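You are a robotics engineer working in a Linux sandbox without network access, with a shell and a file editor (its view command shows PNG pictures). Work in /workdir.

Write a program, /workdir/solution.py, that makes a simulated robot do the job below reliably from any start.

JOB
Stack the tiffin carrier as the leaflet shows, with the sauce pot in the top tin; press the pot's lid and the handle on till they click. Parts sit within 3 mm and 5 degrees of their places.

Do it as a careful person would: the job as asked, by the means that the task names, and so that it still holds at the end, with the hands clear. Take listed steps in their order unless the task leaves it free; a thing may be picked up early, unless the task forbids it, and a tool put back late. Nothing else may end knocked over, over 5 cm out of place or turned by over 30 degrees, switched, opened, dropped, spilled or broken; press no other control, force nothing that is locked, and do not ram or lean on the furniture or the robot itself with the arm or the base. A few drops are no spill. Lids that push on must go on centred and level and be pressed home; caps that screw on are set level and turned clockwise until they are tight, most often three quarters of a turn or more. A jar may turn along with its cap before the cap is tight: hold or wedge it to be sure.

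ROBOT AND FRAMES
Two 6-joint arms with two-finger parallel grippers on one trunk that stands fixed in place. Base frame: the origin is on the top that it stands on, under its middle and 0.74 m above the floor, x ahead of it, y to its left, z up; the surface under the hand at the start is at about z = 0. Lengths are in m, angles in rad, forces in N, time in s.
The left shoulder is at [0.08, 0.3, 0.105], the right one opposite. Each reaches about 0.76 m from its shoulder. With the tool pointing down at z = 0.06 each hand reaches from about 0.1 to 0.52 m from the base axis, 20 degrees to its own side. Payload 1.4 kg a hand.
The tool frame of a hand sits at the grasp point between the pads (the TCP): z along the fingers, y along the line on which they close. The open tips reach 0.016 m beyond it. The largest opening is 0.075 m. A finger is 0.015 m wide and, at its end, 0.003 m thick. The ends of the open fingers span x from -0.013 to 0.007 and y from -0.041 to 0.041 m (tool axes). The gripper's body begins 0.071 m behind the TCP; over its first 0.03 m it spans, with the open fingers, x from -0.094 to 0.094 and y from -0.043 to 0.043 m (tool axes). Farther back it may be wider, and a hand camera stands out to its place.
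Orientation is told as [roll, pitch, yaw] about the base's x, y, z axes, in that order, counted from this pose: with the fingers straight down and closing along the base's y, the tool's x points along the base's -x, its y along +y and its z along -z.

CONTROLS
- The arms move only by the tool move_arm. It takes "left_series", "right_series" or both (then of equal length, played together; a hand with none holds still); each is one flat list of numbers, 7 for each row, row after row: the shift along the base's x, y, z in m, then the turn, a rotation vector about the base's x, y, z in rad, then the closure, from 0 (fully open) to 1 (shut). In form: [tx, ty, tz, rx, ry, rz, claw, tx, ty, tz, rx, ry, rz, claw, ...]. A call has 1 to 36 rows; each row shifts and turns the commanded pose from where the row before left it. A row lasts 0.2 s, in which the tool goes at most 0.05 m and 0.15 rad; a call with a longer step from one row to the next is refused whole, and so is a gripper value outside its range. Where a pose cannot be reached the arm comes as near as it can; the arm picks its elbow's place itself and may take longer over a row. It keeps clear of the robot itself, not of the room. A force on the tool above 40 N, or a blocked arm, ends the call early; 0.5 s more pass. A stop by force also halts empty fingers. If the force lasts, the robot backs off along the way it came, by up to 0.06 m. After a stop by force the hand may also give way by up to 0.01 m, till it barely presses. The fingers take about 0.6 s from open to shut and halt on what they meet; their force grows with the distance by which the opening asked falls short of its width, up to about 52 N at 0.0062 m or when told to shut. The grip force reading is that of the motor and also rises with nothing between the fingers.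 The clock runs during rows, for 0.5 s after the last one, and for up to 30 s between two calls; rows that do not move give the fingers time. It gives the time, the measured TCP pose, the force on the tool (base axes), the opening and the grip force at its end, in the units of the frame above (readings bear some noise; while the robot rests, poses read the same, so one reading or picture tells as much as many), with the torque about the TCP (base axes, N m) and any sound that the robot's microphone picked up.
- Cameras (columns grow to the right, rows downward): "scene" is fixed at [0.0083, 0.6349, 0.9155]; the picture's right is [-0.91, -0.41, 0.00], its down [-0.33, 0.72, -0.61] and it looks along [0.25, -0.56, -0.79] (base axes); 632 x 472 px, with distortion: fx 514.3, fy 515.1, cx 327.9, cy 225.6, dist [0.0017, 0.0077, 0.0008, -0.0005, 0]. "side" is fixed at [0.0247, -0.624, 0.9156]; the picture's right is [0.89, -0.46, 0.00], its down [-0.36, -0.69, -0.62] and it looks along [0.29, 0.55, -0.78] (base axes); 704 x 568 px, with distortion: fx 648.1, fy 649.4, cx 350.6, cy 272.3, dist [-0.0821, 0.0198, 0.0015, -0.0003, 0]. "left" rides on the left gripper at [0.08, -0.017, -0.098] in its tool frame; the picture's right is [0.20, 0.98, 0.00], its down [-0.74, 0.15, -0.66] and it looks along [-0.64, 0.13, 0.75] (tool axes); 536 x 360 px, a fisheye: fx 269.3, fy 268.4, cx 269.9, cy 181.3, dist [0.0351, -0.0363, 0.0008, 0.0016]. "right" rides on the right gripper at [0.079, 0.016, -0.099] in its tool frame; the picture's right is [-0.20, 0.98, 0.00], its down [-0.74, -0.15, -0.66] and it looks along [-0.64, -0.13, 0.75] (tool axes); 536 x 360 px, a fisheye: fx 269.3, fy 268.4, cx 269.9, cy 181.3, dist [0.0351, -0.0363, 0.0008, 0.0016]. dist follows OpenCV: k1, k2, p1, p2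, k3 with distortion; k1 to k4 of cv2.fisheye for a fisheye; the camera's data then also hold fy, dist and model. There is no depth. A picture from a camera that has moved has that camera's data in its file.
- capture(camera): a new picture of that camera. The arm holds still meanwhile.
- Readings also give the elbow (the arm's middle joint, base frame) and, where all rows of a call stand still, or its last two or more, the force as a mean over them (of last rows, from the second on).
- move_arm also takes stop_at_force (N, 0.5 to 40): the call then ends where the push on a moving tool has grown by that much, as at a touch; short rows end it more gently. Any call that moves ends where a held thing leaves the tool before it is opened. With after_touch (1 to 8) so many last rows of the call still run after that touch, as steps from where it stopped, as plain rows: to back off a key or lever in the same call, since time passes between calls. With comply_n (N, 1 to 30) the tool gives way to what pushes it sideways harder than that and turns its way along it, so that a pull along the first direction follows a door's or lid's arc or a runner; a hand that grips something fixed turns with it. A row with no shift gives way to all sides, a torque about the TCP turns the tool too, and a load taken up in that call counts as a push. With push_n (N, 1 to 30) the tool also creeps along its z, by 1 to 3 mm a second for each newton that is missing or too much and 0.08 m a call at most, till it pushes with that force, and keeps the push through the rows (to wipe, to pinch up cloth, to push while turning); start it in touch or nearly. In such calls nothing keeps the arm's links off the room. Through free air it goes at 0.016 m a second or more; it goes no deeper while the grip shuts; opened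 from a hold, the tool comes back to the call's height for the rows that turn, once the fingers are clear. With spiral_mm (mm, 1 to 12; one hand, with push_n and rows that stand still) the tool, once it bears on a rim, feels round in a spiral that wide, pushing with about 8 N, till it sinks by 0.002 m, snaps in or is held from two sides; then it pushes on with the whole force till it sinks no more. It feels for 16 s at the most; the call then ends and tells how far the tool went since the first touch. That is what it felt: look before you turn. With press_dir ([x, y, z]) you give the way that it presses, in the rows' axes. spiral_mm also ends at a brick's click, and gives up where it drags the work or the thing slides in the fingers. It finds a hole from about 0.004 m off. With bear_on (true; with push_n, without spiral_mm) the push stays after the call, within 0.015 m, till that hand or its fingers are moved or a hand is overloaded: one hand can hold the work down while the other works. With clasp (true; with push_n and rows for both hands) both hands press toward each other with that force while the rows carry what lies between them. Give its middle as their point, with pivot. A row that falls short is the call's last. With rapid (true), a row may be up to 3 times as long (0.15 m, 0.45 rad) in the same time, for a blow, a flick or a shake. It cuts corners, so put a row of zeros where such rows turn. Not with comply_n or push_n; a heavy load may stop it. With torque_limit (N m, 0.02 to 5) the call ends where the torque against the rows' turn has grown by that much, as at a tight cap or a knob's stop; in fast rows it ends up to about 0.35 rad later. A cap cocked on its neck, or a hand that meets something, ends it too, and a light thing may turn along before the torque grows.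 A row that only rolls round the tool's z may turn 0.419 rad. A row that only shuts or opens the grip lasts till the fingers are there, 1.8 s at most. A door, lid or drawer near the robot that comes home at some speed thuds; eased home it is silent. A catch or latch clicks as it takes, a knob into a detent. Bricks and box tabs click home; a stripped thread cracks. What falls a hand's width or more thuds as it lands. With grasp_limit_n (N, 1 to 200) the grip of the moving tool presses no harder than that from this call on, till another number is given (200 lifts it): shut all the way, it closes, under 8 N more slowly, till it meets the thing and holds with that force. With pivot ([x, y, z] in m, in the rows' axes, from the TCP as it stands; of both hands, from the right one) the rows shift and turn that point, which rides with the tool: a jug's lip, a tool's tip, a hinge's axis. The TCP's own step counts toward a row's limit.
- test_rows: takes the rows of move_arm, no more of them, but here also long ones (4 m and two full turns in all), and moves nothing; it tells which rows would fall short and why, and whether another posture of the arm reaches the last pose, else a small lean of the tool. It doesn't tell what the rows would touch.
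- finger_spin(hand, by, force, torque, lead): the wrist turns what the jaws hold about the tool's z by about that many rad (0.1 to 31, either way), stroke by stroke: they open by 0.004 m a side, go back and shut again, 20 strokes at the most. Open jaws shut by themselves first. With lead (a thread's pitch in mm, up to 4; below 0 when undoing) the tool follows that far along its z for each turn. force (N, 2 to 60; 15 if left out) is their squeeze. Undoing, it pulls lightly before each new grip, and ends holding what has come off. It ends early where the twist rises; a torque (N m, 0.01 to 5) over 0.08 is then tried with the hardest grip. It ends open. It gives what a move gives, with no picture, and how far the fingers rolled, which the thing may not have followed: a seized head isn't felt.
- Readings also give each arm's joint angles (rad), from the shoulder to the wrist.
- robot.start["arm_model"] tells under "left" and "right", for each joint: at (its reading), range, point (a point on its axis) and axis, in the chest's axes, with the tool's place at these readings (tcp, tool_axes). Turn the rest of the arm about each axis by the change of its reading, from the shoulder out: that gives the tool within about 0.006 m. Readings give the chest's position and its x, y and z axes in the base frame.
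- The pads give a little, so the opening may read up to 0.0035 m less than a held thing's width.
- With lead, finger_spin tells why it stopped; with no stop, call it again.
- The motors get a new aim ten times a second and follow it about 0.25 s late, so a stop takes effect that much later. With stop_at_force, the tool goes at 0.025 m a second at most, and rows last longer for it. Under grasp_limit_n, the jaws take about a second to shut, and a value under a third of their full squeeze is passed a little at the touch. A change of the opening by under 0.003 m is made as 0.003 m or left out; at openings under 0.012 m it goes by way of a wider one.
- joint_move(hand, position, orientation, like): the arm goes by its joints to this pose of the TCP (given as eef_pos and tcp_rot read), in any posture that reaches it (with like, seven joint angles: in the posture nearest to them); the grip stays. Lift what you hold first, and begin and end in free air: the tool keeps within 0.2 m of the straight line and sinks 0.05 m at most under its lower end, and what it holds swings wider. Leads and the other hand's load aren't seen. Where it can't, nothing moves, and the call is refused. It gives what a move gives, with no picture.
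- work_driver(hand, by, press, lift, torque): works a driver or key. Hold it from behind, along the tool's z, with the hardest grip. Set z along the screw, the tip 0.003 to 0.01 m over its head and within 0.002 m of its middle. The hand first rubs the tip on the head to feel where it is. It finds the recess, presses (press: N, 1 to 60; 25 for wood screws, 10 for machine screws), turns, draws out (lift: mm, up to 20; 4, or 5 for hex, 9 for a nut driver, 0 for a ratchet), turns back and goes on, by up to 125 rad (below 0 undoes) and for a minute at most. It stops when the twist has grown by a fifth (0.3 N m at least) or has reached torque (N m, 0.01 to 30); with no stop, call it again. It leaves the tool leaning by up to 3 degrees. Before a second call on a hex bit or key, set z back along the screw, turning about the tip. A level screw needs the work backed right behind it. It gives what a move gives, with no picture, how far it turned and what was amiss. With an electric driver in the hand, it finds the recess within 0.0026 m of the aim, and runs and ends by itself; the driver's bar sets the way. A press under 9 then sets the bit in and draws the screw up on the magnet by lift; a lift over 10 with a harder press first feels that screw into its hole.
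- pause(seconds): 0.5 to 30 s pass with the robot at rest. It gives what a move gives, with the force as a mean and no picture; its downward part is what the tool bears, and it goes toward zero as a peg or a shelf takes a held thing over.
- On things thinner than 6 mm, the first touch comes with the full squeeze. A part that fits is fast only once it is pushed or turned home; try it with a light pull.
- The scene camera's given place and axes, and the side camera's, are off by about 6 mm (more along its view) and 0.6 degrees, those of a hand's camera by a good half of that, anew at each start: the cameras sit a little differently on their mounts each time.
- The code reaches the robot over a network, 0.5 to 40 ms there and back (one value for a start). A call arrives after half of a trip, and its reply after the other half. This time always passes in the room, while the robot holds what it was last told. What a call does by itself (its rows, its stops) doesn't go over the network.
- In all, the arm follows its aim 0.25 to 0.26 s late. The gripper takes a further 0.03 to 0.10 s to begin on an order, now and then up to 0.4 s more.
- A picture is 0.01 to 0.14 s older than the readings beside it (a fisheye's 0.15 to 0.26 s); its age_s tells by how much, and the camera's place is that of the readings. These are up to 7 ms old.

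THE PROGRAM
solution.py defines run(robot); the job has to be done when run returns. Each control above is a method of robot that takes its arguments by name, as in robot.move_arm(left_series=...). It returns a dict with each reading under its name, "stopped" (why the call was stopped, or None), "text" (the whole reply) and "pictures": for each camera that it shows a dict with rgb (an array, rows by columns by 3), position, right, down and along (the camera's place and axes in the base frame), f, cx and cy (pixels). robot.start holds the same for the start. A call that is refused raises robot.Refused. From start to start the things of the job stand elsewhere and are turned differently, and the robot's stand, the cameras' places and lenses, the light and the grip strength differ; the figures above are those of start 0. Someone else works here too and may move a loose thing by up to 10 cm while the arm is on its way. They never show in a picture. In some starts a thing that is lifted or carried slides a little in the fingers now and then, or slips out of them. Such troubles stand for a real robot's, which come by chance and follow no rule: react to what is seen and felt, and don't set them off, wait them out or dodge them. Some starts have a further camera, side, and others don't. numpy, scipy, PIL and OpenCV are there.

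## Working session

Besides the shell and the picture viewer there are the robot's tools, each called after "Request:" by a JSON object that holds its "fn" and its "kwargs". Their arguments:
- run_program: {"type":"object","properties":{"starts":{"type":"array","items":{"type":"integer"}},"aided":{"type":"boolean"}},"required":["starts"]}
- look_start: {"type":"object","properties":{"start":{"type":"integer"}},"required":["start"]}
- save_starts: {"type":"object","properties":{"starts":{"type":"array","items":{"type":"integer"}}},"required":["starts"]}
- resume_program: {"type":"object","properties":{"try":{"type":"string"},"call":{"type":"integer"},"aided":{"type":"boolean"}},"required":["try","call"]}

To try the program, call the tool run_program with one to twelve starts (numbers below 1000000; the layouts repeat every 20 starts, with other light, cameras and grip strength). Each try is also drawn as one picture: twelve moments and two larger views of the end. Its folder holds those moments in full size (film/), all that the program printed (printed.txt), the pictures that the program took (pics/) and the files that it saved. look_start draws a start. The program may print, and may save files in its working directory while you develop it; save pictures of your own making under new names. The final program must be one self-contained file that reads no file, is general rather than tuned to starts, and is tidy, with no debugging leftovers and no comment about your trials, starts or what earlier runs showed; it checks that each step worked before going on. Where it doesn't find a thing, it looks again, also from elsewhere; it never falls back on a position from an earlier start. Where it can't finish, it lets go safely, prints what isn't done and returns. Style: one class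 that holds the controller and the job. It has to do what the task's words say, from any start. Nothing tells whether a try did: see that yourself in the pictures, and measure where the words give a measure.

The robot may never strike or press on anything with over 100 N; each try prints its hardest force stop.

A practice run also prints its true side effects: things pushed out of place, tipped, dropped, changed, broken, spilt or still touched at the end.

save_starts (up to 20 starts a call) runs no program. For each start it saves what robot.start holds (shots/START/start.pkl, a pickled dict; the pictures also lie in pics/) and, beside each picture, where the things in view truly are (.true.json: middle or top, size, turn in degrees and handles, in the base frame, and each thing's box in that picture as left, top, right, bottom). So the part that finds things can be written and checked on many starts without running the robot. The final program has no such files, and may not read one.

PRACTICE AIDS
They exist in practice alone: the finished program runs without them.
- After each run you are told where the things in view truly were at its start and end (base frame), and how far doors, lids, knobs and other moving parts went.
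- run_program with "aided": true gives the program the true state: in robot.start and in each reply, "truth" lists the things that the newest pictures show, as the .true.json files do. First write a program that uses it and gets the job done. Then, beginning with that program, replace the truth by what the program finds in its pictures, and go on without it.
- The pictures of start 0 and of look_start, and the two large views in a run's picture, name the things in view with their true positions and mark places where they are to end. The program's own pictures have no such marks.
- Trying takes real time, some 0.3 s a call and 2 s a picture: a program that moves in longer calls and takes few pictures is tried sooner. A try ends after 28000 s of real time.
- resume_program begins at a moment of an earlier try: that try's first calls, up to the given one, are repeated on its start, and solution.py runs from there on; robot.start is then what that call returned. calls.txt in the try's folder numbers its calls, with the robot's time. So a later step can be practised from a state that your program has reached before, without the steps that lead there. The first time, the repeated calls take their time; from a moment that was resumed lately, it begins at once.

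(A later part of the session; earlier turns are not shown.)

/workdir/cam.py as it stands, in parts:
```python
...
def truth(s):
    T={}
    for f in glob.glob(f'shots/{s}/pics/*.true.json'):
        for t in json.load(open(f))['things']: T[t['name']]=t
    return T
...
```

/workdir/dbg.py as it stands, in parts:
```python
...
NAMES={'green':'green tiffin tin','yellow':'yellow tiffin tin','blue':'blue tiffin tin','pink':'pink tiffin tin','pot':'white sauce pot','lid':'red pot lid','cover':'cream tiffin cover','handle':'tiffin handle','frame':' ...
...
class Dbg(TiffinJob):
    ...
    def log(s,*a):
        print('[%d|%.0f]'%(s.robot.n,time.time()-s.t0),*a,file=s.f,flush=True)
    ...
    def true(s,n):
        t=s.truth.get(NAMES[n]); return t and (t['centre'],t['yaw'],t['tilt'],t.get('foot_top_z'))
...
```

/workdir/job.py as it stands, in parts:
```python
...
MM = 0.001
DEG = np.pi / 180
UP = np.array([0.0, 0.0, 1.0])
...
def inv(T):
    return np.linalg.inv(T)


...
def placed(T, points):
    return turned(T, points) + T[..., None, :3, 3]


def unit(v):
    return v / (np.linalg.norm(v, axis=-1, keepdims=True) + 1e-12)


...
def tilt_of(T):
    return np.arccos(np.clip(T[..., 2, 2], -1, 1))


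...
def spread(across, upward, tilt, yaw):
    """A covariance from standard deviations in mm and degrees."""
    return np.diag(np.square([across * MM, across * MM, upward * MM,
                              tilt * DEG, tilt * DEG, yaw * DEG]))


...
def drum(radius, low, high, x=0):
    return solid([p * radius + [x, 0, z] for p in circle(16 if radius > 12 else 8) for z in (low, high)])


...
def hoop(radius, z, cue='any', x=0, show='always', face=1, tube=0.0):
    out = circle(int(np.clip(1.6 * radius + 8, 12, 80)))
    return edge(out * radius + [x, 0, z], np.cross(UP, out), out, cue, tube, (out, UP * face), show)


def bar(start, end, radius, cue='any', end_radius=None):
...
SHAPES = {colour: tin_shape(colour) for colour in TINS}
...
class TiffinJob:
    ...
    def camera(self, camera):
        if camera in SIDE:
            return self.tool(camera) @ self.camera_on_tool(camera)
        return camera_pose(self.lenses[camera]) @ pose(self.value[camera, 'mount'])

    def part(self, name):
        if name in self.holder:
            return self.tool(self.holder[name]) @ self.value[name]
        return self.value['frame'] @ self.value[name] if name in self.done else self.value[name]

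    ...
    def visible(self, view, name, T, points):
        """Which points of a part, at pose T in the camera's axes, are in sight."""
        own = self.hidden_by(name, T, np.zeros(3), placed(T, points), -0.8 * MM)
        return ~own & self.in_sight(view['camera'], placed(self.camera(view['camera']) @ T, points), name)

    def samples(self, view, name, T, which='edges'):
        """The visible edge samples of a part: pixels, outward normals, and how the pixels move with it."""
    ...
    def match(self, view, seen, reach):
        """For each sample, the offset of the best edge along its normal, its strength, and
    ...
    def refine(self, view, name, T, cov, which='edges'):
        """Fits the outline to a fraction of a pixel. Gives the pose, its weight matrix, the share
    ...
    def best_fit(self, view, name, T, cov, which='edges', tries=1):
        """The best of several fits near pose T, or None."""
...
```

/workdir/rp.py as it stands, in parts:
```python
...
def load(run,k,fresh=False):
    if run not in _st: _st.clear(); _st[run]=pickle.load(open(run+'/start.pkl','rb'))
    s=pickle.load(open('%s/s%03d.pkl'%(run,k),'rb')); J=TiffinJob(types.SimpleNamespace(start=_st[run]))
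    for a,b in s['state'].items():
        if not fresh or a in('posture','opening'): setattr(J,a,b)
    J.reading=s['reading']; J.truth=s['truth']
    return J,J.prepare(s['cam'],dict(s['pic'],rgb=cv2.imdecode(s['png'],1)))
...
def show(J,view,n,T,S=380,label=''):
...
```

View /workdir/v/a.png

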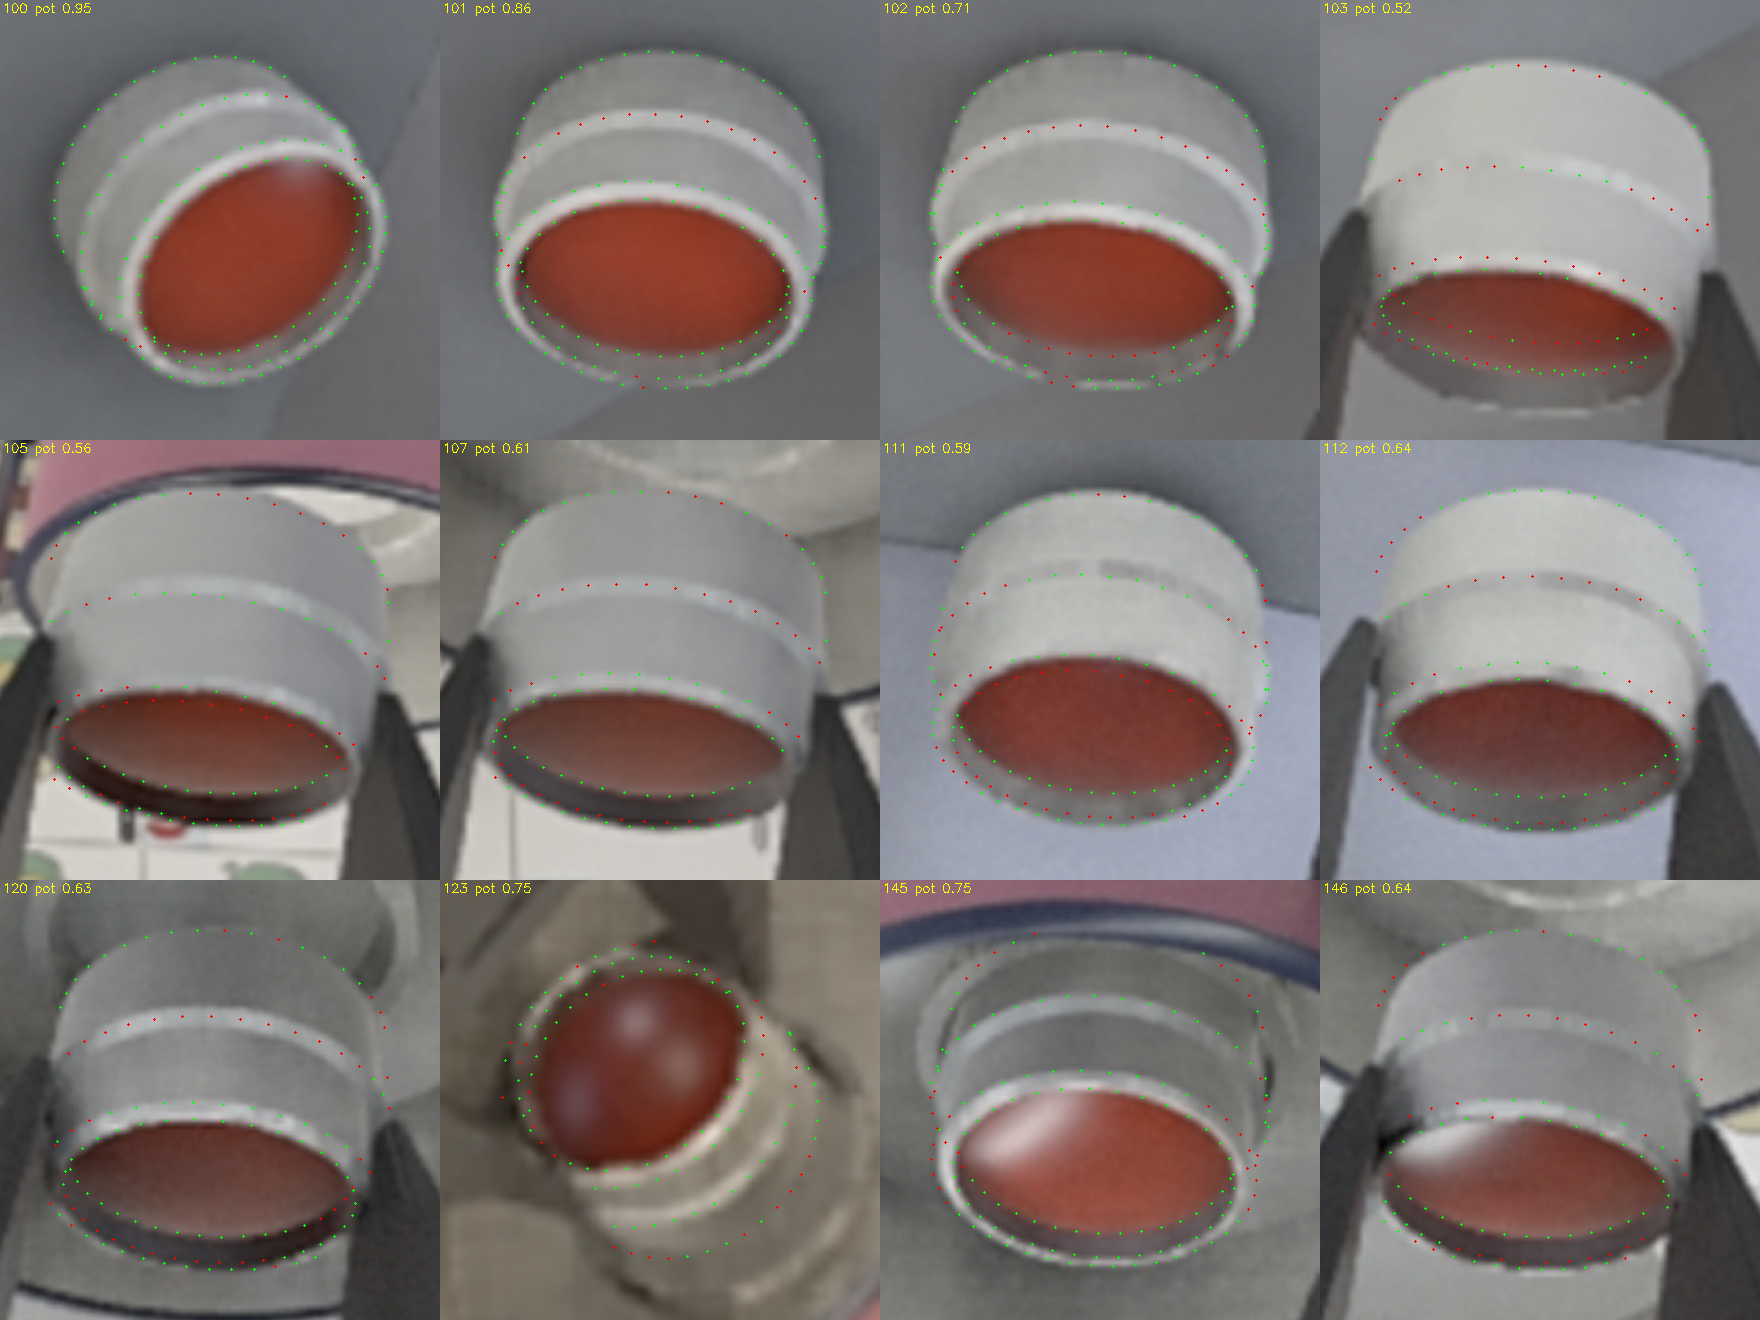

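```bash
cd /workdir && export OMP_NUM_THREADS=1 && python - <<'E'
import json,glob
d=json.load(open(glob.glob('shots/0/pics/*scene.true.json')[0]))
for t in (d if isinstance(d,list) else d.get('things',d)): print(t)
E
cat > potcal.py <<'E'
from rp import *
import re
def views(n,runs,dmax=0.27):
    for run in runs:
        k=None
        for l in open(run+'/log.txt'):
            m=re.search(r'PIC (\d+) (\w+)',l)
            if m: k=int(m[1])
            elif re.search(r'\s%s (sup|FAIL)'%n,l) and k and os.path.exists('%s/s%03d.pkl'%(run,k+1)):
                try: J,v=load(run,k); s2=pickle.load(open('%s/s%03d.pkl'%(run,k+1),'rb'))
                except Exception as e: continue
                if n in J.value and n not in J.done:
                    T=inv(J.camera(v['camera']))@J.part(n)
                    if np.linalg.norm(T[:3,3])<dmax: yield run,k,J,v,T
                k=None
def potshape(p):
    ri,zs,ro,zo,zsh,zn,rb,zb,rn=p
    inner=hoop(ri,27,'red',0,'contour'); inner['faces']=(-inner['faces'][0],UP); 
    return [hoop(ri,27,'red'),hoop(ri,zs,'red'),hoop(ro,zo),hoop(22.5,zsh),hoop(rn,zn),bar([0,0,4],[0,0,15],22.5),bar([0,0,18],[0,0,26],rn),hoop(rb,zb,'any',0,'contour',-1)]
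if __name__=='__main__':
    V=list(views('pot',['runs/014_start159','runs/014_start0']))
    print(len(V)); pickle.dump([(r,k) for r,k,*_ in V],open('v/potviews.pkl','wb'))
E
python potcal.py
```

```text
{'name': 'green tiffin tin', 'centre': [0.45, -0.392, 0.031], 'size': [0.155, 0.111, 0.045], 'yaw': 4.0, 'tilt': 0, 'foot_top_z': [0.008, 0.053], 'handles': [[0.453, -0.445, 0.046]], 'box': [318, 73, 367, 112]}
{'name': 'yellow tiffin tin', 'centre': [0.196, 0.04, 0.031], 'size': [0.155, 0.111, 0.045], 'yaw': 124.0, 'tilt': 0, 'foot_top_z': [0.008, 0.053], 'handles': [[0.24, 0.07, 0.046]], 'box': [342, 212, 394, 275]}
{'name': 'blue tiffin tin', 'centre': [0.214, -0.206, 0.031], 'size': [0.155, 0.111, 0.045], 'yaw': 107.0, 'tilt': 0, 'foot_top_z': [0.008, 0.053], 'handles': [[0.265, -0.19, 0.046]], 'box': [374, 138, 423, 187]}
{'name': 'pink tiffin tin', 'centre': [0.494, 0.386, 0.03], 'size': [0.155, 0.111, 0.045], 'yaw': -26.0, 'tilt': 10, 'foot_top_z': [-0.008, 0.068], 'handles': [[0.473, 0.338, 0.049]], 'box': [115, 297, 182, 361]}
{'name': 'white sauce pot', 'centre': [0.314, 0.426, 0.02], 'size': [0.045, 0.045, 0.027], 'yaw': 136.0, 'tilt': 23, 'foot_top_z': [-0.005, 0.045], 'box': [208, 376, 235, 403]}
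{'name': 'cream tiffin cover', 'centre': [0.42, 0.165, 0.022], 'size': [0.11, 0.11, 0.028], 'yaw': -90.0, 'tilt': 0, 'foot_top_z': [0.008, 0.036], 'handles': [[0.42, 0.165, 0.027]], 'box': [226, 236, 269, 281]}
{'name': 'red pot lid', 'centre': [0.405, -0.259, 0.016], 'size': [0.049, 0.049, 0.016], 'yaw': 136.0, 'tilt': 0, 'foot_top_z': [0.008, 0.024], 'box': [325, 124, 344, 142]}
{'name': 'tiffin handle', 'centre': [0.403, -0.16, 0.037], 'size': [0.155, 0.026, 0.057], 'yaw': 0.0, 'tilt': 0, 'foot_top_z': [0.008, 0.065], 'handles': [[0.403, -0.16, 0.056]], 'box': [289, 138, 348, 171]}
{'name': 'tiffin frame', 'centre': [0.355, 0.0, 0.113], 'size': [0.156, 0.112, 0.209], 'yaw': -90.0, 'tilt': 0, 'foot_top_z': [0.008, 0.217], 'handles': [[0.355, -0.068, 0.158]], 'box': [285, 123, 332, 235]}
{'name': 'grey drying board', 'centre': [0.335, 0.0, 0.004], 'size': [0.84, 0.31, 0.008], 'yaw': -90.0, 'tilt': 0, 'foot_top_z': [0.0, 0.008], 'box': [158, 98, 437, 421]}
{'name': 'tiffin carrier leaflet', 'centre': [0.587, 0.0, 0.133], 'size': [0.42, 0.193, 0.265], 'yaw': -90.0, 'tilt': 0, 'foot_top_z': [0.0, 0.265], 'box': [104, 32, 295, 264]}
{'name': 'label feeder', 'centre': [0.271, -0.65, 0.038], 'size': [0.12, 0.118, 0.075], 'yaw': -90.0, 'tilt': 0, 'foot_top_z': [0.0, 0.075], 'box': [405, 38, 460, 80]}
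{'name': 'delivery label', 'centre': [0.245, -0.65, 0.075], 'size': [0.076, 0.114, 0.0], 'yaw': -90.0, 'tilt': 0, 'foot_top_z': [0.075, 0.076], 'box': [459, 41, 467, 54]}
41
```

```bash
cd /workdir && export OMP_NUM_THREADS=1 && cat > potcal2.py <<'E'
from rp import *
import sys
VV=pickle.load(open('v/potviews.pkl','rb'))
P={'inner':[18.2,27.0],'sauce':[18.2,23.],'outer':[20.6,26.6],'shoulder':[22.5,15.3],'neck':[20.6,17.3],'foot':[21.5,1.5],'wall':[22.5,0],'neckwall':[20.6,0]}
FIX={('inner',1),('wall',0),('wall',1),('neckwall',1),('shoulder',0)}
def build():
    inner=hoop(*P['inner'],'red',0,'contour'); inner['faces']=(-inner['faces'][0],UP); inner['faces2']=1
    E={'inner':inner,'sauce':hoop(*P['sauce'],'red'),'outer':hoop(*P['outer']),'shoulder':hoop(*P['shoulder']),'neck':hoop(*P['neck']),
       'foot':hoop(*P['foot'],'any',0,'contour',-1),'wall':bar([0,0,4],[0,0,15],P['wall'][0]),'neckwall':bar([0,0,18],[0,0,26],P['neckwall'][0])}
    SHAPES['pot']['edges']=list(E.values())
    for k,e in E.items(): SHAPES['pot']['_'+k]=[e]
    SHAPES['pot']['solids']=[drum(22.5,1,15.5),drum(20.5,15.5,27)]
    SHAPES['pot']['hollow']=(P['inner'][0],27,23)
import job
def outline2(edges, eye):
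    found = []
    for e in edges:
        points, sight = e['points'], unit(eye - e['points'])
        flanks = [(points, e['outward'], e['cue'])]
        keep = np.ones(len(points), bool)
        if e['tube'].any():
            side = unit(np.cross(e['tangents'], sight))
            flanks = [(points + sign * side * e['tube'], sign * side, e['cue']) for sign in (1, -1)]
            keep = np.abs((e['tangents'] * sight).sum(1)) < 0.97
        elif e['show'] != 'always':
            first, second = [(normal * sight).sum(1) > 0 for normal in e['faces']]
            keep = first != second if e['show'] == 'contour' else first & second
            flanks = [(points, (e['faces'][0] + e['faces'][1])*(-1 if 'faces2' in e else 1), e['cue'])]
        for at, outward, cue in flanks:
            count = keep.sum()
            found.append((at[keep], e['tangents'][keep], outward[keep],np.full(count, cue, object), np.full(count, e['pitch'])))
    return [np.concatenate(column) for column in zip(*found)]
job.outline=outline2
data=[]
for run,k in VV:
    J,v=load(run,k); data.append([J,v,inv(J.camera(v['camera']))@J.part('pot'),k])
names=[(k,i) for k in P for i in (0,1) if (k,i) not in FIX]
for it in range(6):
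    build(); H=np.eye(len(names))/1.0**2; g=np.zeros(len(names)); sup=[]; st={k:[0,0] for k in P}
    for d in data:
        J,v,T,k=d
        f=J.best_fit(v,'pot',T,spread(3,3,4,4),tries=4) if it in(0,3) else J.refine(v,'pot',T,spread(3,3,4,4))
        v['maps'].clear()
        if not f: continue
        T=d[2]=f['pose']; sup.append(f['support']); A=[];B=[];r=[];w=[]
        for e in P:
            pts=outline2(SHAPES['pot']['_'+e],inv(T)[:3,3])[0]
            if not len(pts): continue
            keep=J.visible(v,'pot',T,pts)
            if not keep.any(): continue
            pts=pts[keep]; s=J.samples(v,'pot',T,'_'+e); o,S,ok=J.match(v,s,1.5)
            b=np.zeros((len(o),len(names)))
            for j,(ee,i) in enumerate(names):
                if ee==e: b[:,j]=((s['slope'][:,:3]*(unit(pts*[1,1,0]) if i==0 else UP)).sum(1))*MM
            A.append(s['slope']);B.append(b);r.append(o);w.append(s['weights']*ok*S**2/(S**2+.03**2)/(1+(o/.7)**2)**2/.36)
            st[e][0]+=(((np.abs(o)<1)&(S>.014)&ok)*s['weights']).sum(); st[e][1]+=s['weights'].sum()
        A,B,r,w=map(np.concatenate,(A,B,r,w)); AA=inv(A.T@(A*w[:,None])+inv(spread(30,30,30,1))); AB=A.T@(B*w[:,None])
        H+=B.T@(B*w[:,None])-AB.T@AA@AB; g+=B.T@(w*r)-AB.T@AA@(A.T@(w*r))
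    dp=np.linalg.solve(H,g)
    for (e,i),x in zip(names,dp): P[e][i]=round(P[e][i]+1.3*x,2)
    print(it,'sup %.3f'%np.mean(sup),P,{k:round(a/b,2) for k,(a,b) in st.items()},flush=True)
build(); ims=[show(J,v,'pot',T,400,str(k)) for J,v,T,k in data[:20]]
cv2.imwrite('v/a.png',np.vstack([np.hstack(ims[i:i+5]) for i in range(0,20,5)])[...,::-1])
for J,v,T,k in data:
    C=J.camera(v['camera']); c=placed(C@T,np.array([[0,0,.0135]]))[0]; t=J.truth[NAMES['pot']]; fr=placed(J.part('frame'),np.array([[0,0,.1045]]))[0]-J.truth[NAMES['frame']]['centre']
    e=c-t['centre']-fr; print(k,v['camera'],'pot' in J.holder,'d%.0f'%(np.linalg.norm(T[:3,3])*1e3),(e*1e3).round(1),'along %.1f'%(e@unit(c-C[:3,3])*1e3),'tilt %.0f/%d'%(tilt_of(C@T)/DEG,t['tilt']))
E
python potcal2.py
```

```text
0 sup 0.735 {'inner': [np.float64(18.22), 27.0], 'sauce': [np.float64(18.06), np.float64(22.4)], 'outer': [np.float64(20.48), np.float64(26.06)], 'shoulder': [22.5, np.float64(14.74)], 'neck': [np.float64(20.46), np.float64(16.0)], 'foot': [np.float64(21.33), np.float64(0.85)], 'wall': [22.5, 0], 'neckwall': [np.float64(20.81), 0]} {'inner': np.float64(0.64), 'sauce': np.float64(0.91), 'outer': np.float64(0.79), 'shoulder': np.float64(0.84), 'neck': np.float64(0.38), 'foot': np.float64(0.83), 'wall': np.float64(0.73), 'neckwall': np.float64(0.74)}
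1 sup 0.835 {'inner': [np.float64(18.27), 27.0], 'sauce': [np.float64(17.95), np.float64(22.17)], 'outer': [np.float64(20.43), np.float64(25.83)], 'shoulder': [22.5, np.float64(14.54)], 'neck': [np.float64(20.33), np.float64(15.48)], 'foot': [np.float64(21.22), np.float64(0.57)], 'wall': [22.5, 0], 'neckwall': [np.float64(20.85), 0]} {'inner': np.float64(0.92), 'sauce': np.float64(0.91), 'outer': np.float64(0.8), 'shoulder': np.float64(0.83), 'neck': np.float64(0.8), 'foot': np.float64(0.86), 'wall': np.float64(0.71), 'neckwall': np.float64(0.85)}
2 sup 0.838 {'inner': [np.float64(18.28), 27.0], 'sauce': [np.float64(17.86), np.float64(22.2)], 'outer': [np.float64(20.43), np.float64(25.81)], 'shoulder': [22.5, np.float64(14.5)], 'neck': [np.float64(20.27), np.float64(15.37)], 'foot': [np.float64(21.17), np.float64(0.51)], 'wall': [22.5, 0], 'neckwall': [np.float64(20.87), 0]} {'inner': np.float64(0.94), 'sauce': np.float64(0.91), 'outer': np.float64(0.8), 'shoulder': np.float64(0.82), 'neck': np.float64(0.79), 'foot': np.float64(0.87), 'wall': np.float64(0.67), 'neckwall': np.float64(0.88)}
3 sup 0.853 {'inner': [np.float64(18.31), 27.0], 'sauce': [np.float64(17.84), np.float64(22.18)], 'outer': [np.float64(20.42), np.float64(25.77)], 'shoulder': [22.5, np.float64(14.43)], 'neck': [np.float64(20.29), np.float64(15.33)], 'foot': [np.float64(21.18), np.float64(0.42)], 'wall': [22.5, 0], 'neckwall': [np.float64(20.9), 0]} {'inner': np.float64(0.94), 'sauce': np.float64(0.91), 'outer': np.float64(0.82), 'shoulder': np.float64(0.85), 'neck': np.float64(0.82), 'foot': np.float64(0.89), 'wall': np.float64(0.68), 'neckwall': np.float64(0.86)}
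4 sup 0.843 {'inner': [np.float64(18.3), 27.0], 'sauce': [np.float64(17.84), np.float64(22.18)], 'outer': [np.float64(20.41), np.float64(25.77)], 'shoulder': [22.5, np.float64(14.42)], 'neck': [np.float64(20.3), np.float64(15.33)], 'foot': [np.float64(21.2), np.float64(0.41)], 'wall': [22.5, 0], 'neckwall': [np.float64(20.9), 0]} {'inner': np.float64(0.94), 'sauce': np.float64(0.9), 'outer': np.float64(0.81), 'shoulder': np.float64(0.84), 'neck': np.float64(0.81), 'foot': np.float64(0.87), 'wall': np.float64(0.67), 'neckwall': np.float64(0.86)}
5 sup 0.840 {'inner': [np.float64(18.31), 27.0], 'sauce': [np.float64(17.83), np.float64(22.19)], 'outer': [np.float64(20.41), np.float64(25.77)], 'shoulder': [22.5, np.float64(14.41)], 'neck': [np.float64(20.3), np.float64(15.33)], 'foot': [np.float64(21.21), np.float64(0.42)], 'wall': [22.5, 0], 'neckwall': [np.float64(20.9), 0]} {'inner': np.float64(0.94), 'sauce': np.float64(0.9), 'outer': np.float64(0.81), 'shoulder': np.float64(0.84), 'neck': np.float64(0.8), 'foot': np.float64(0.87), 'wall': np.float64(0.67), 'neckwall': np.float64(0.88)}
82 left False d265 [ 2.6 -0.3  1.1] along -1.2 tilt 1/0
100 left False d224 [1.7 0.8 0.8] along 0.6 tilt 2/0
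101 left False d179 [ 2.3 -0.4 -0.2] along 1.3 tilt 1/0
102 left False d165 [ 1.9  1.  -1.3] along 2.5 tilt 0/0
103 left True d156 [ 3.9  3.  -2. ] along 5.3 tilt 0/0
105 left True d157 [ 5.1 -1.1 -0.6] along 5.1 tilt 8/7
107 left True d156 [ 1.7 -0.6  0.6] along 1.3 tilt 1/0
109 left True d156 [ 1.2 -1.   1.5] along 0.5 tilt 1/0
111 left True d157 [ 2.  -0.5 -1.7] along 2.7 tilt 1/1
113 left True d157 [ 3.5 -1.7 -0.8] along 3.7 tilt 2/1
115 left False d169 [ 2.7 -1.5 -1. ] along 3.0 tilt 1/0
116 left False d216 [-0.1 -1.   1.2] along -1.2 tilt 1/0
109 left False d209 [-1.9  4.5 -3.6] along 5.7 tilt 22/22
110 left False d190 [-2.5  0.9 -2.1] along 2.6 tilt 21/22
111 left False d169 [-2.4 -0.  -1.5] along 1.6 tilt 21/22
112 left True d150 [-2.9  1.2 -2.6] along 3.2 tilt 21/22
120 left True d150 [ 2.  -2.9 -1.3] along 3.6 tilt 3/4
122 left True d149 [-0.3 -1.1 -1.3] along 1.2 tilt 0/1
124 left True d149 [ 1.2 -2.2 -0.3] along 2.2 tilt 1/0
126 left True d150 [ 1.8 -3.3 -1.4] along 3.9 tilt 2/1
127 left True d150 [ 2.2 -3.1 -1.4] along 3.9 tilt 0/2
128 right True d249 [ 2.8  3.7 -1.4] along 4.6 tilt 4/2
130 left True d150 [ 1.4 -2.8 -1.2] along 3.1 tilt 4/5
132 left True d149 [ 0.2 -1.3  0.2] along 0.8 tilt 1/1
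134 left True d150 [ 1.2 -3.3  0.1] along 2.8 tilt 1/2
136 left True d150 [ 1.7 -1.1  0.6] along 1.3 tilt 1/1
138 left True d149 [ 3.  -3.   0.3] along 3.4 tilt 1/2
140 left True d150 [ 2.5 -4.2 -1.1] along 4.7 tilt 2/0
142 left False d161 [ 0.4 -2.8 -0.8] along 2.4 tilt 2/0
143 right False d272 [-1.8  1.1 -1.9] along 2.5 tilt 4/0
144 left False d181 [0.6 1.  0.8] along -1.0 tilt 2/0
145 left False d163 [-0.  -0.   0.8] along -0.5 tilt 2/0
146 left True d154 [ 1.3 -3.  -1.1] along 3.4 tilt 2/0
147 left True d154 [ 0.6 -2.6 -1. ] along 2.7 tilt 1/1
148 right True d261 [ 0.9  9.  -3.6] along 9.6 tilt 2/1
150 left True d154 [ 0.7 -1.1 -0.5] along 1.4 tilt 1/1
159 right True d269 [-4.3  5.5 -4.8] along 8.4 tilt 1/1
162 left True d154 [ 1.8 -2.6 -0.7] along 3.1 tilt 2/1
164 left True d154 [ 0.7 -1.2 -1.2] along 1.8 tilt 2/2
166 left True d154 [ 2.5 -1.1 -2.1] along 3.3 tilt 2/0
168 left False d168 [ 2.1 -1.9 -1.4] along 3.1 tilt 2/0
```

View /workdir/v/a.png

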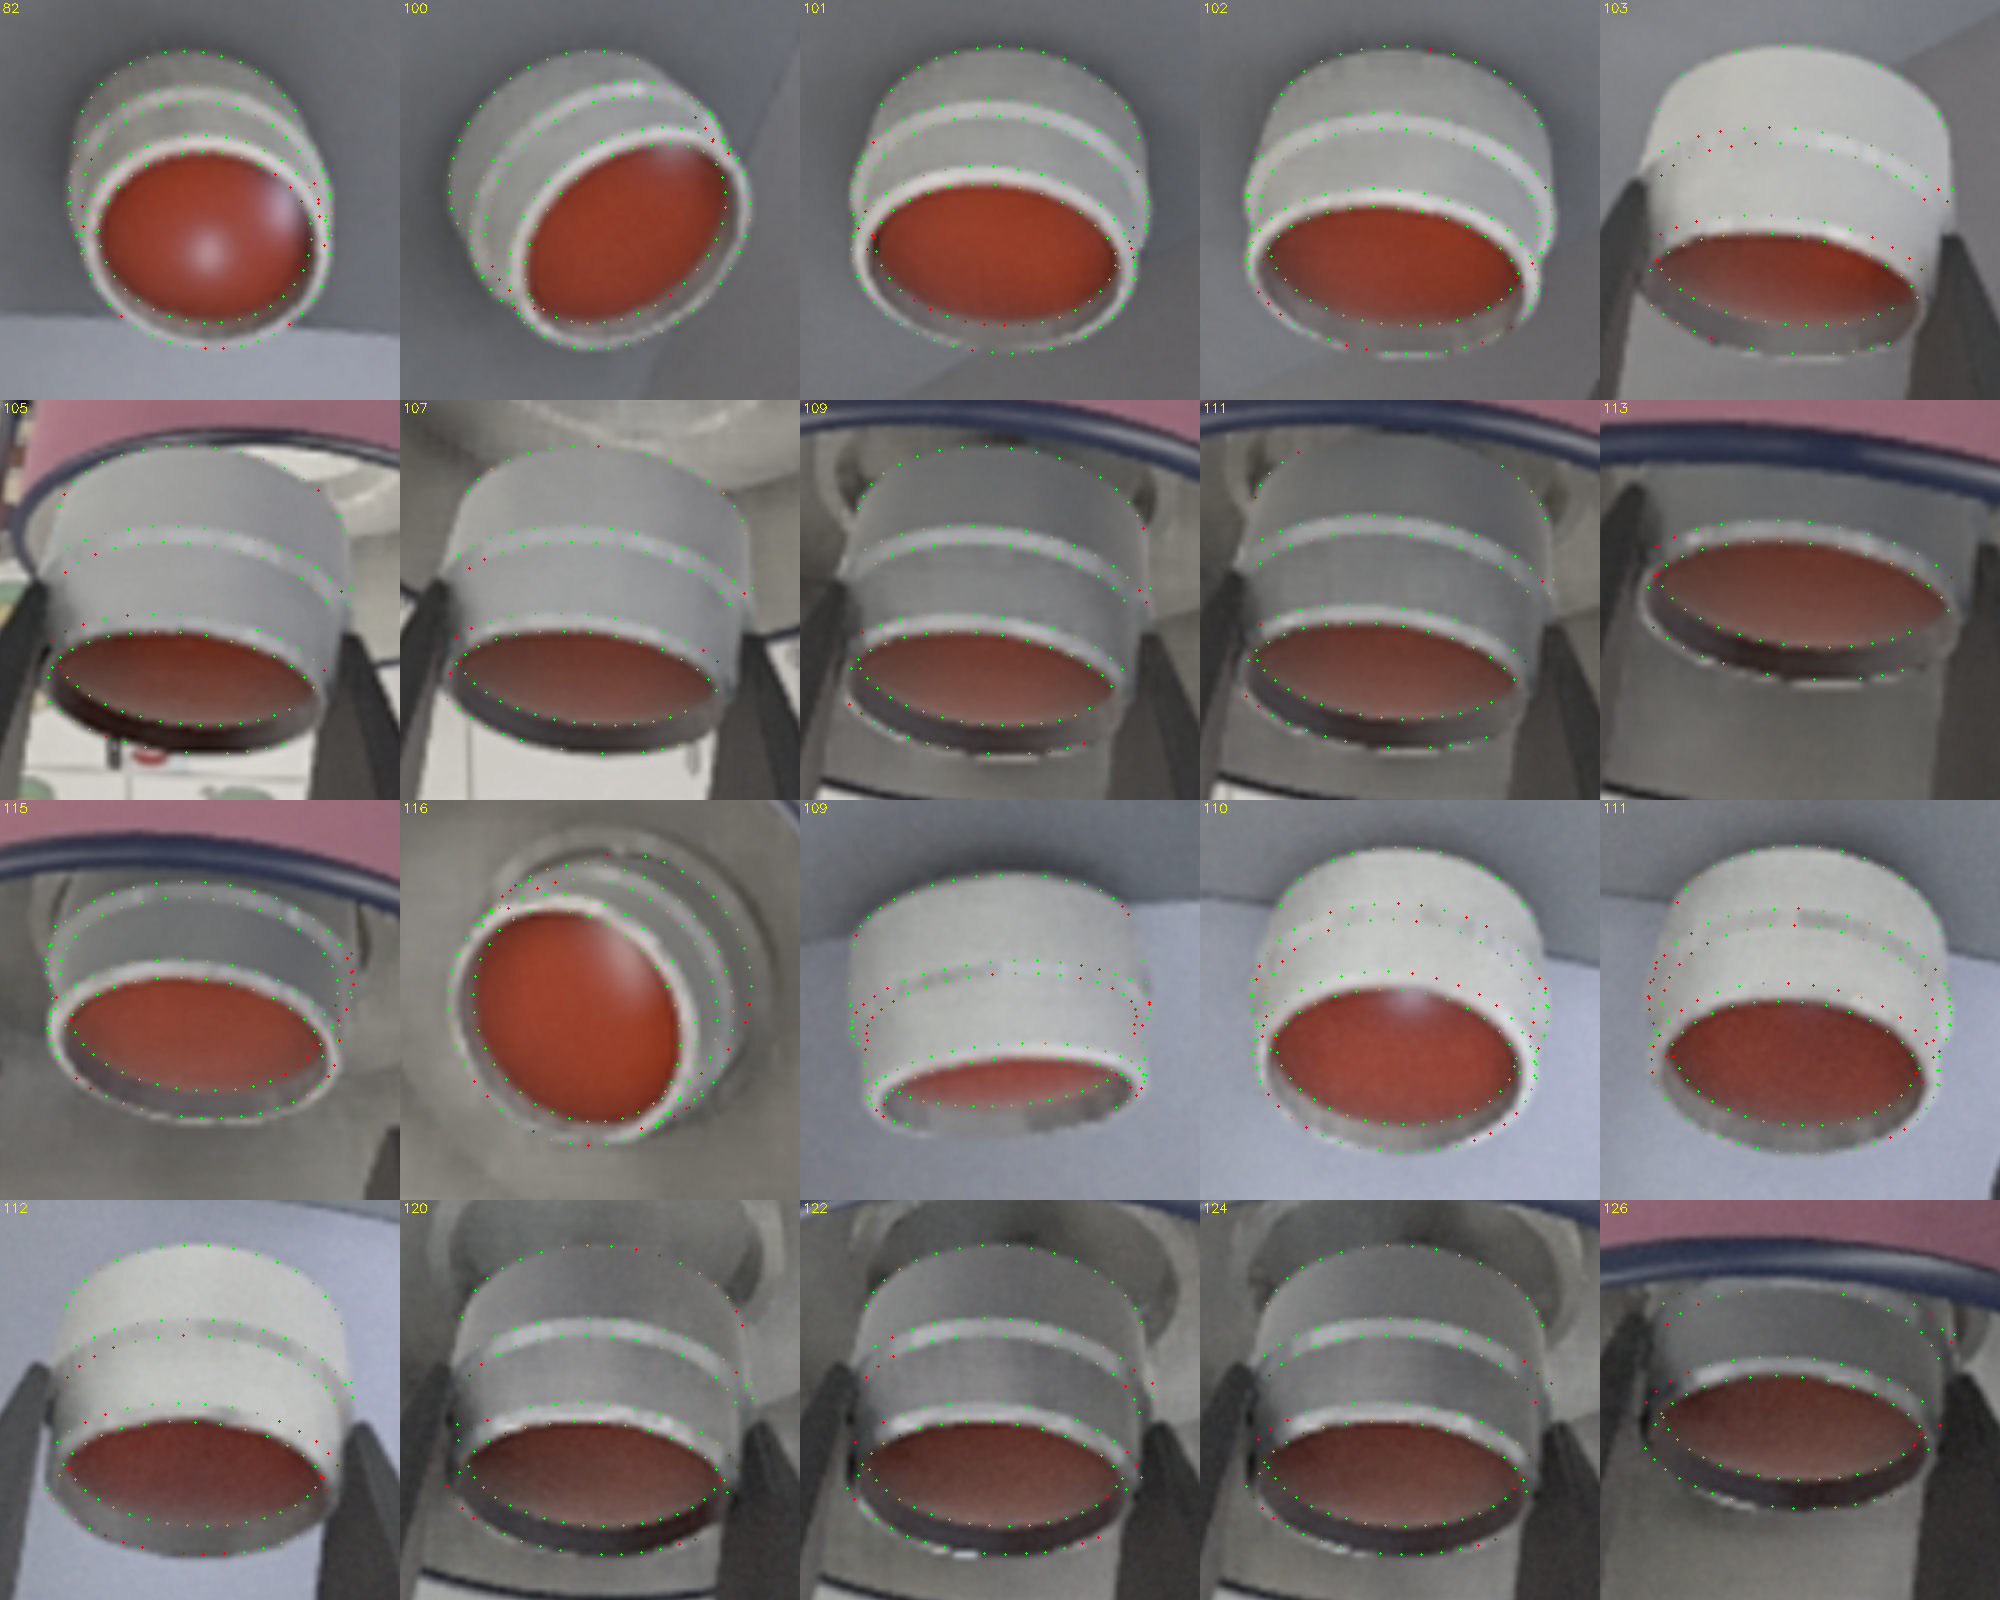

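```bash
cd /workdir && export OMP_NUM_THREADS=1 && grep -n "GRASP lid" runs/014_start0/log.txt | head -2; awk '/GRASP lid/{f=1} f' runs/014_start0/log.txt | grep -vE "creep|route|(pink|blue|frame|yellow) sup" | head -70 | cut -c1-220
```

```text
814:[782|1292] GRASP lid right take 0.96 both 0.44 lean 20
[782|1292] GRASP lid right take 0.96 both 0.44 lean 20
[787|1297] PIC 170 right
[787|1297]      lid sup 0.97 sh 1.00 sur 8 e[-1.6 -3.6 -1.6] t2/0
[792|1301] PIC 171 right
[792|1301]      lid sup 0.94 sh 1.00 sur 11 e[-0.7 -3.4 -1.7] t1/0
[803|1313]   GAP 0.0477 force 24 [ 0.5 -1.  -0.5]
[806|1319] PIC 172 right
[806|1319]      lid sup 0.96 sh 0.67 sur 1 e[-0.4 -3.1 -1.2] t1/0
[810|1328] OBS ['left', 'right']
[815|1345] PIC 173 left
[815|1345]      lid sup 0.91 sh 0.54 sur 12 e[-2.7 -5.  -0.6] t1/1
[815|1345]      pot sup 0.82 sh 0.54 sur 3 e[-2.5 -4.7 -2. ] t1/0
[816|1347] PIC 174 right
[816|1347]      lid sup 0.88 sh 0.67 sur 1 e[-2.3 -4.8 -0.6] t1/1
[825|1362] PIC 175 left
[825|1362]      lid sup 0.86 sh 0.64 sur 6 e[-1.2 -4.1 -0.8] t0/1
[825|1362]      pot sup 0.82 sh 0.55 sur 0 e[-2.2 -4.2 -1.6] t1/0
[826|1364] PIC 176 right
[826|1364]      lid sup 0.94 sh 0.71 sur 3 e[-1.  -4.1 -0.6] t0/1
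[826|1364]      pot sup 0.81 sh 0.57 sur 5 e[-2.1 -4.2 -1.4] t1/0
[826|1364]   off lid h35: 1.0 1.2 t0.4 [ 0.   0.1 -1.4] ([0.356, 0.002, 0.201], 175.0, 1) ([0.355, 0.0, 0.113], -90.0)
[839|1379] PIC 177 left
[839|1380]      lid sup 0.85 sh 0.65 sur 5 e[-3.  -2.9 -0.2] t0/1
[840|1381] PIC 178 right
[840|1381]      lid sup 0.96 sh 0.69 sur 5 e[-3.  -3.  -0.2] t0/1
[840|1381]      pot sup 0.70 sh 0.34 sur 5 e[-3.1 -3.8 -1.1] t1/0
[840|1381]   off lid h16: 0.9 2.5 t0.5 [-0.2 -0.5 -0.5] ([0.356, 0.0, 0.183], 175.0, 1) ([0.355, 0.0, 0.113], -90.0)
[854|1425] PIC 179 left
[855|1427] PIC 180 right
[855|1427]      lid sup 0.94 sh 0.65 sur 7 e[-2.4 -2.  -1.3] t1/1
[855|1427]   off lid h4: 0.6 -1.0 t1.1 [ 0.2 -1.   2.4] ([0.355, 0.0, 0.168], 175.0, 1) ([0.355, 0.0, 0.113], -90.0)
[857|1436]   push [ 0.4  0.2  8.  -0.1 -0.   0. ] [347.4  -5.6 178.4] [0.8  0.47 1.06 1.31 0.   0.03] set()
[858|1442]    ! move_arm {'heard': 'snap'}
[859|1444]   push [ 0.2 -0.3 11.1 -0.  -0.1  0. ] [347.1  -6.4 176.3] [0.8  0.5  1.08 1.34 0.   0.03] set()
[861|1452]   push [-0.5 -0.2 16.8  0.  -0.1 -0. ] [346.8  -7.2 175.1] [0.8  0.53 1.1  1.37 0.01 0.03] set()
[863|1461]   push [-0.2 -0.4 20.7  0.1 -0.1  0. ] [345.5  -7.8 172.3] [0.8  0.55 1.12 1.4  0.01 0.03] set()
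[865|1470]   push [ 0.3  0.2 24.   0.1 -0.2 -0. ] [344.5  -7.2 165.2] [0.8  0.58 1.14 1.43 0.   0.04] set()
[867|1481]   push [ 0.4  0.4 29.9  0.1 -0.2 -0. ] [344.6  -7.2 162.4] [0.8  0.61 1.17 1.44 0.   0.04] set()
[868|1488]    ! move_arm {'stopped': 'stopped in row 7 (right hand): the force on the tool passed its limit at 54 N (the readings are from after the stop); the commanded pose is now the measured one', 'stops so far': '1,
[869|1493]    ! pause {'stops so far': '1, the hardest at 54 N'}
[869|1493]   push [ 0.3  0.4  2.6 -0.1 -0.   0. ] [348.4  -5.4 163.7] [0.8  0.64 1.19 1.45 0.   0.04] set()
[870|1505]    ! move_arm {'stops so far': '1, the hardest at 54 N'}
[871|1506]    ! pause {'stops so far': '1, the hardest at 54 N'}
[872|1508]    ! pause {'stops so far': '1, the hardest at 54 N'}
[872|1508]   push [-0.3 -0.  -0.7 -0.  -0.   0. ] [389.8  39.3 245.3] [0.8  0.45 1.03 1.28 0.   0.03] set()
[872|1508] PRESS set()
[873|1508] PIC 181 left
[873|1508]      pot FAIL e[-47.1 -48.7 -86.2] t1/26
[874|1510] PIC 182 right
[874|1510]      lid sup 0.88 sh 0.66 sur 31 e[-2.2 -1.1  0.2] t28/26
[875|1513]    ! move_arm {'heard': 'thud', 'stops so far': '1, the hardest at 54 N'}
[876|1516]    ! pause {'stops so far': '1, the hardest at 54 N'}
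[877|1521]    ! move_arm {'stops so far': '1, the hardest at 54 N'}
[878|1522]    ! pause {'stops so far': '1, the hardest at 54 N'}
[879|1523]    ! pause {'stops so far': '1, the hardest at 54 N'}
[880|1523]    ! pause {'stops so far': '1, the hardest at 54 N'}
[881|1524]    ! move_arm {'stops so far': '1, the hardest at 54 N'}
[882|1524]    ! pause {'stops so far': '1, the hardest at 54 N'}
[883|1525]    ! pause {'stops so far': '1, the hardest at 54 N'}
[884|1525] PIC 183 left
[884|1526]      pot FAIL e[-66.2  36.5 123.8] t1/81
[885|1527] PIC 184 right
[885|1527]      lid FAIL e[-32.2  87.9 218.2] t28/81
[885|1527] TROUBLE the lid part is not seen at the stack
[885|1527] FIND lid
[886|1532]    ! move_arm {'stops so far': '1, the hardest at 54 N'}
[887|1533]    ! move_arm {'stops so far': '1, the hardest at 54 N'}
[888|1534]    ! pause {'stops so far': '1, the hardest at 54 N'}
[889|1536]    ! move_arm {'stops so far': '1, the hardest at 54 N'}
[890|1537]    ! pause {'stops so far': '1, the hardest at 54 N'}
```

```bash
cd /workdir && awk '/GRASP pink/{f=1} f' runs/014_start0/log.txt | grep -vE "route|(blue|green|yellow) sup" | head -90 | cut -c1-190
```

```text
[374|550] GRASP pink left take 0.97 both 0.97 lean 30
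[378|555]   creep 0 [ 0.8 -0.4 -0.9 -0.2 -0.1 -0. ] [-0.3 -0.3  0. ]
[379|555] PIC 82 left
[379|555]      pink sup 0.91 sh 0.70 sur 12 e[-5.7 -2.   0.3] y-0.0 t9/9
[382|558]   creep 3 [ 0.7 -0.7  0.9  0.  -0.1 -0.2] [-0.8 -0.1 -0.4]
[383|558] PIC 83 left
[383|558]      pink sup 0.89 sh 0.66 sur 7 e[-5.8 -1.9  0.3] y0.1 t9/9
[387|560]   creep 4 [-0.5 -0.4  0.4 -0.  -0.1 -0.1] [-0.4  0.1  0.2]
[391|563]   creep 4 [0.5 0.1 0.4 0.3 0.1 0.3] [-0.6  0.  -0.1]
[393|568]   GAP 0.0024 force 52 [-0.1 -0.4  0.7]
[397|575] PIC 84 left
[397|575]      pink sup 0.90 sh 0.54 sur 1 e[-5.9 -0.5  0.7] y0.2 t11/11
[404|588] OBS ['right', 'left']
[409|612] PIC 85 right
[409|612]      pink sup 0.63 sh 0.70 sur 18 e[-4.9 -5.2  0.5] y0.3 t0/0
[409|612]      frame sup 0.72 sh 0.55 sur 20 e[-4.6 -0.2 -0.4] y-0.0 t0/0
[410|613] PIC 86 left
[410|613]      pink sup 0.84 sh 0.54 sur 3 e[-4.6 -4.7  0.7] y0.2 t0/0
[410|613]   creep 0 [ 1.1 -0.4 -1.1 -0.5  0.  -0.5] [-0.8  0.1 -2. ]
[415|621]   creep 5 [-0.1 -0.4 -0.5  0.2 -0.5 -0.1] [-0.6 -0.8 -1.2]
[416|622] PIC 87 right
[416|622]      pink sup 0.65 sh 0.58 sur 2 e[-4.6 -1.7  1.6] y0.1 t0/0
[416|622]      frame sup 0.73 sh 0.51 sur 10 e[-4.6 -0.3 -0.4] y-0.0 t0/0
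[417|623] PIC 88 left
[417|624]      pink sup 0.87 sh 0.54 sur 2 e[-4.5 -1.3  1.8] y0.1 t0/0
[417|624]   off pink h61: 1.1 0.2 t0.0 [-0.6 -0.8 -1.2] ([0.355, 0.002, 0.217], -90.0, 0) ([0.355, 0.0, 0.113], -90.0)
[419|629]   creep 2 [-0.8  0.3  1.3  0.  -0.2 -0.1] [ 0.5 -1.  -1.2]
[420|629] PIC 89 right
[420|630]      pink sup 0.68 sh 0.55 sur 1 e[-4.2 -1.2  1. ] y-0.0 t0/0
[420|630]      frame sup 0.77 sh 0.44 sur 6 e[-4.7 -0.6 -0.4] y-0.0 t0/0
[421|631] PIC 90 left
[421|632]      pink sup 0.88 sh 0.52 sur 1 e[-4.2 -1.1  1.2] y-0.1 t0/0
[421|632]   off pink h47: 0.4 -1.6 t0.2 [ 0.5 -1.  -1.2] ([0.355, 0.001, 0.202], -90.0, 0) ([0.355, 0.0, 0.113], -90.0)
[423|640]   creep 2 [-0.2 -0.2  0.1  0.1 -0.4  0.2] [-0.1  0.1 -0.7]
[424|641] PIC 91 right
[424|641]      pink sup 0.76 sh 0.53 sur 1 e[-4.9 -2.   1.3] y0.6 t0/0
[424|641]      frame sup 0.84 sh 0.46 sur 2 e[-4.5 -0.4 -0.4] y-0.1 t0/0
[425|643] PIC 92 left
[425|643]      pink sup 0.84 sh 0.52 sur 1 e[-4.9 -2.   1.3] y0.6 t0/0
[425|643]   off pink h10: 1.2 0.4 t0.1 [-0.1  0.1 -0.7] ([0.355, 0.001, 0.166], -91.0, 0) ([0.355, 0.0, 0.113], -90.0)
[427|650]   creep 2 [ 0.1 -0.1 -1.2  0.5  0.2  0.1] [-0.5 -0.5 -0.7]
[434|663] PIC 93 right
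[434|663]      pink sup 0.68 sh 0.54 sur 13 e[-5.5 -4.   2.2] y-0.2 t2/2
[434|664]      frame sup 0.80 sh 0.48 sur 3 e[-4.6 -0.5 -0.4] y-0.0 t0/0
[435|665] PIC 94 left
[435|666]      pink sup 0.84 sh 0.43 sur 14 e[-5.6 -4.1  2.2] y-0.3 t2/2
[435|666]   off pink h0: 3.2 4.0 t1.6 [-0.4 -0.6  2.1] ([0.355, 0.001, 0.159], -90.0, 2) ([0.355, 0.0, 0.113], -90.0)
[435|666] TROUBLE the pink part does not go down into its place
[435|666]   off pink h0: 3.2 4.0 t1.6 [-0.4 -0.6  2.1] ([0.355, 0.001, 0.159], -90.0, 2) ([0.355, 0.0, 0.113], -90.0)
[439|684]   creep 4 [-0.7  0.2  2.7 -0.4 -0.6 -0.1] [-0.6 -0.1 -2. ]
[443|693]   creep 4 [-1.  -0.4 -0.2 -0.1  0.2 -0.1] [ 0.5 -0.1 -1.3]
[448|701]   creep 5 [-0.4 -0.4  0.2  0.1 -0.  -0.3] [ 0.2 -1.1 -0.8]
[449|702] PIC 95 left
[449|702]      pink sup 0.85 sh 0.54 sur 2 e[-4.4 -1.8  1.4] y0.3 t0/0
[453|714] PIC 96 right
[453|715]      pink sup 0.78 sh 0.53 sur 2 e[-5.4 -2.8  0.7] y0.2 t0/0
[453|715]      lid sup 0.86 sh 0.65 sur 5 e[-2.4 -2.9 -1.1] t3/0
[453|715]      handle sup 0.70 sh 0.82 sur 2 e[-3.7 -1.8 -0.5] y0.2 t0/0
[453|715]      frame sup 0.71 sh 0.42 sur 10 e[-4.3 -1.4 -0.4] y0.3 t0/0
[455|726] OBS ['right', 'left']
[456|727] PIC 97 right
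[456|727]      pink sup 0.71 sh 0.70 sur 21 e[-4.8 -4.6  1.5] y0.1 t0/0
[456|727]      frame sup 0.73 sh 0.51 sur 5 e[-4.3 -1.4 -0.4] y0.3 t0/0
[457|728] PIC 98 left
[457|729]      pink sup 0.86 sh 0.54 sur 2 e[-4.4 -4.6  1. ] y0.1 t0/0
[457|729]   creep 0 [ 0.2  0.   0.7 -0.1 -0.   0.1] [ 0.7 -0.5 -0.2]
[468|746]   creep 11 [-0.4 -0.1  0.2 -0.2 -0.   0. ] [ 0.2  1.  -1.4]
[469|747] PIC 99 right
[469|747]      pink sup 0.65 sh 0.63 sur 2 e[-4.8 -2.3  0.2] y0.2 t0/0
[469|747]      frame sup 0.73 sh 0.47 sur 6 e[-4.4 -1.5 -0.4] y0.3 t0/0
[470|749] PIC 100 left
[470|749]      pink sup 0.86 sh 0.54 sur 2 e[-4.7 -2.4  0. ] y0.1 t0/0
[470|749]   off pink h61: 0.8 -0.6 t0.5 [ 0.2  1.  -1.4] ([0.356, 0.001, 0.218], -90.0, 0) ([0.355, 0.0, 0.113], -90.0)
[472|753]   creep 2 [-0.1  0.3  1.4 -0.3 -0.1  0.1] [ 0.  -1.  -0.9]
[473|754] PIC 101 right
[473|754]      pink sup 0.63 sh 0.61 sur 2 e[-4.3 -2.7  0.9] y0.0 t0/0
[473|754]      frame sup 0.73 sh 0.44 sur 12 e[-4.5 -2.1 -0.4] y0.3 t0/0
[474|755] PIC 102 left
[474|756]      pink sup 0.86 sh 0.52 sur 2 e[-4.3 -2.6  1. ] y0.0 t0/0
[474|756]   off pink h47: 1.3 -1.7 t0.4 [ 0.  -1.  -0.9] ([0.355, 0.001, 0.202], -90.0, 0) ([0.355, 0.0, 0.113], -90.0)
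[476|764]   creep 2 [ 0.4 -1.   1.3  0.1 -0.2 -0.3] [ 0.5 -0.8 -0.8]
[477|765] PIC 103 right
[477|765]      pink sup 0.78 sh 0.58 sur 3 e[-4.9 -2.9  1.2] y0.3 t0/0
[477|765]      frame sup 0.74 sh 0.45 sur 6 e[-4.5 -1.4 -0.4] y0.4 t0/0
[478|767] PIC 104 left
[478|768]      pink sup 0.84 sh 0.51 sur 2 e[-4.9 -2.9  1.1] y0.3 t0/0
[478|768]   off pink h10: 1.1 -1.5 t0.3 [ 0.5 -0.8 -0.8] ([0.355, 0.001, 0.165], -90.0, 0) ([0.355, 0.0, 0.113], -90.0)
[480|772]   creep 2 [ 0.1 -0.6 -0.4  0.   0.2 -0. ] [ 0.  -0.6 -0.8]
[490|792] PIC 105 right
[490|792]      pink sup 0.73 sh 0.58 sur 10 e[-4.9 -4.1  0.7] y0.3 t2/1
```

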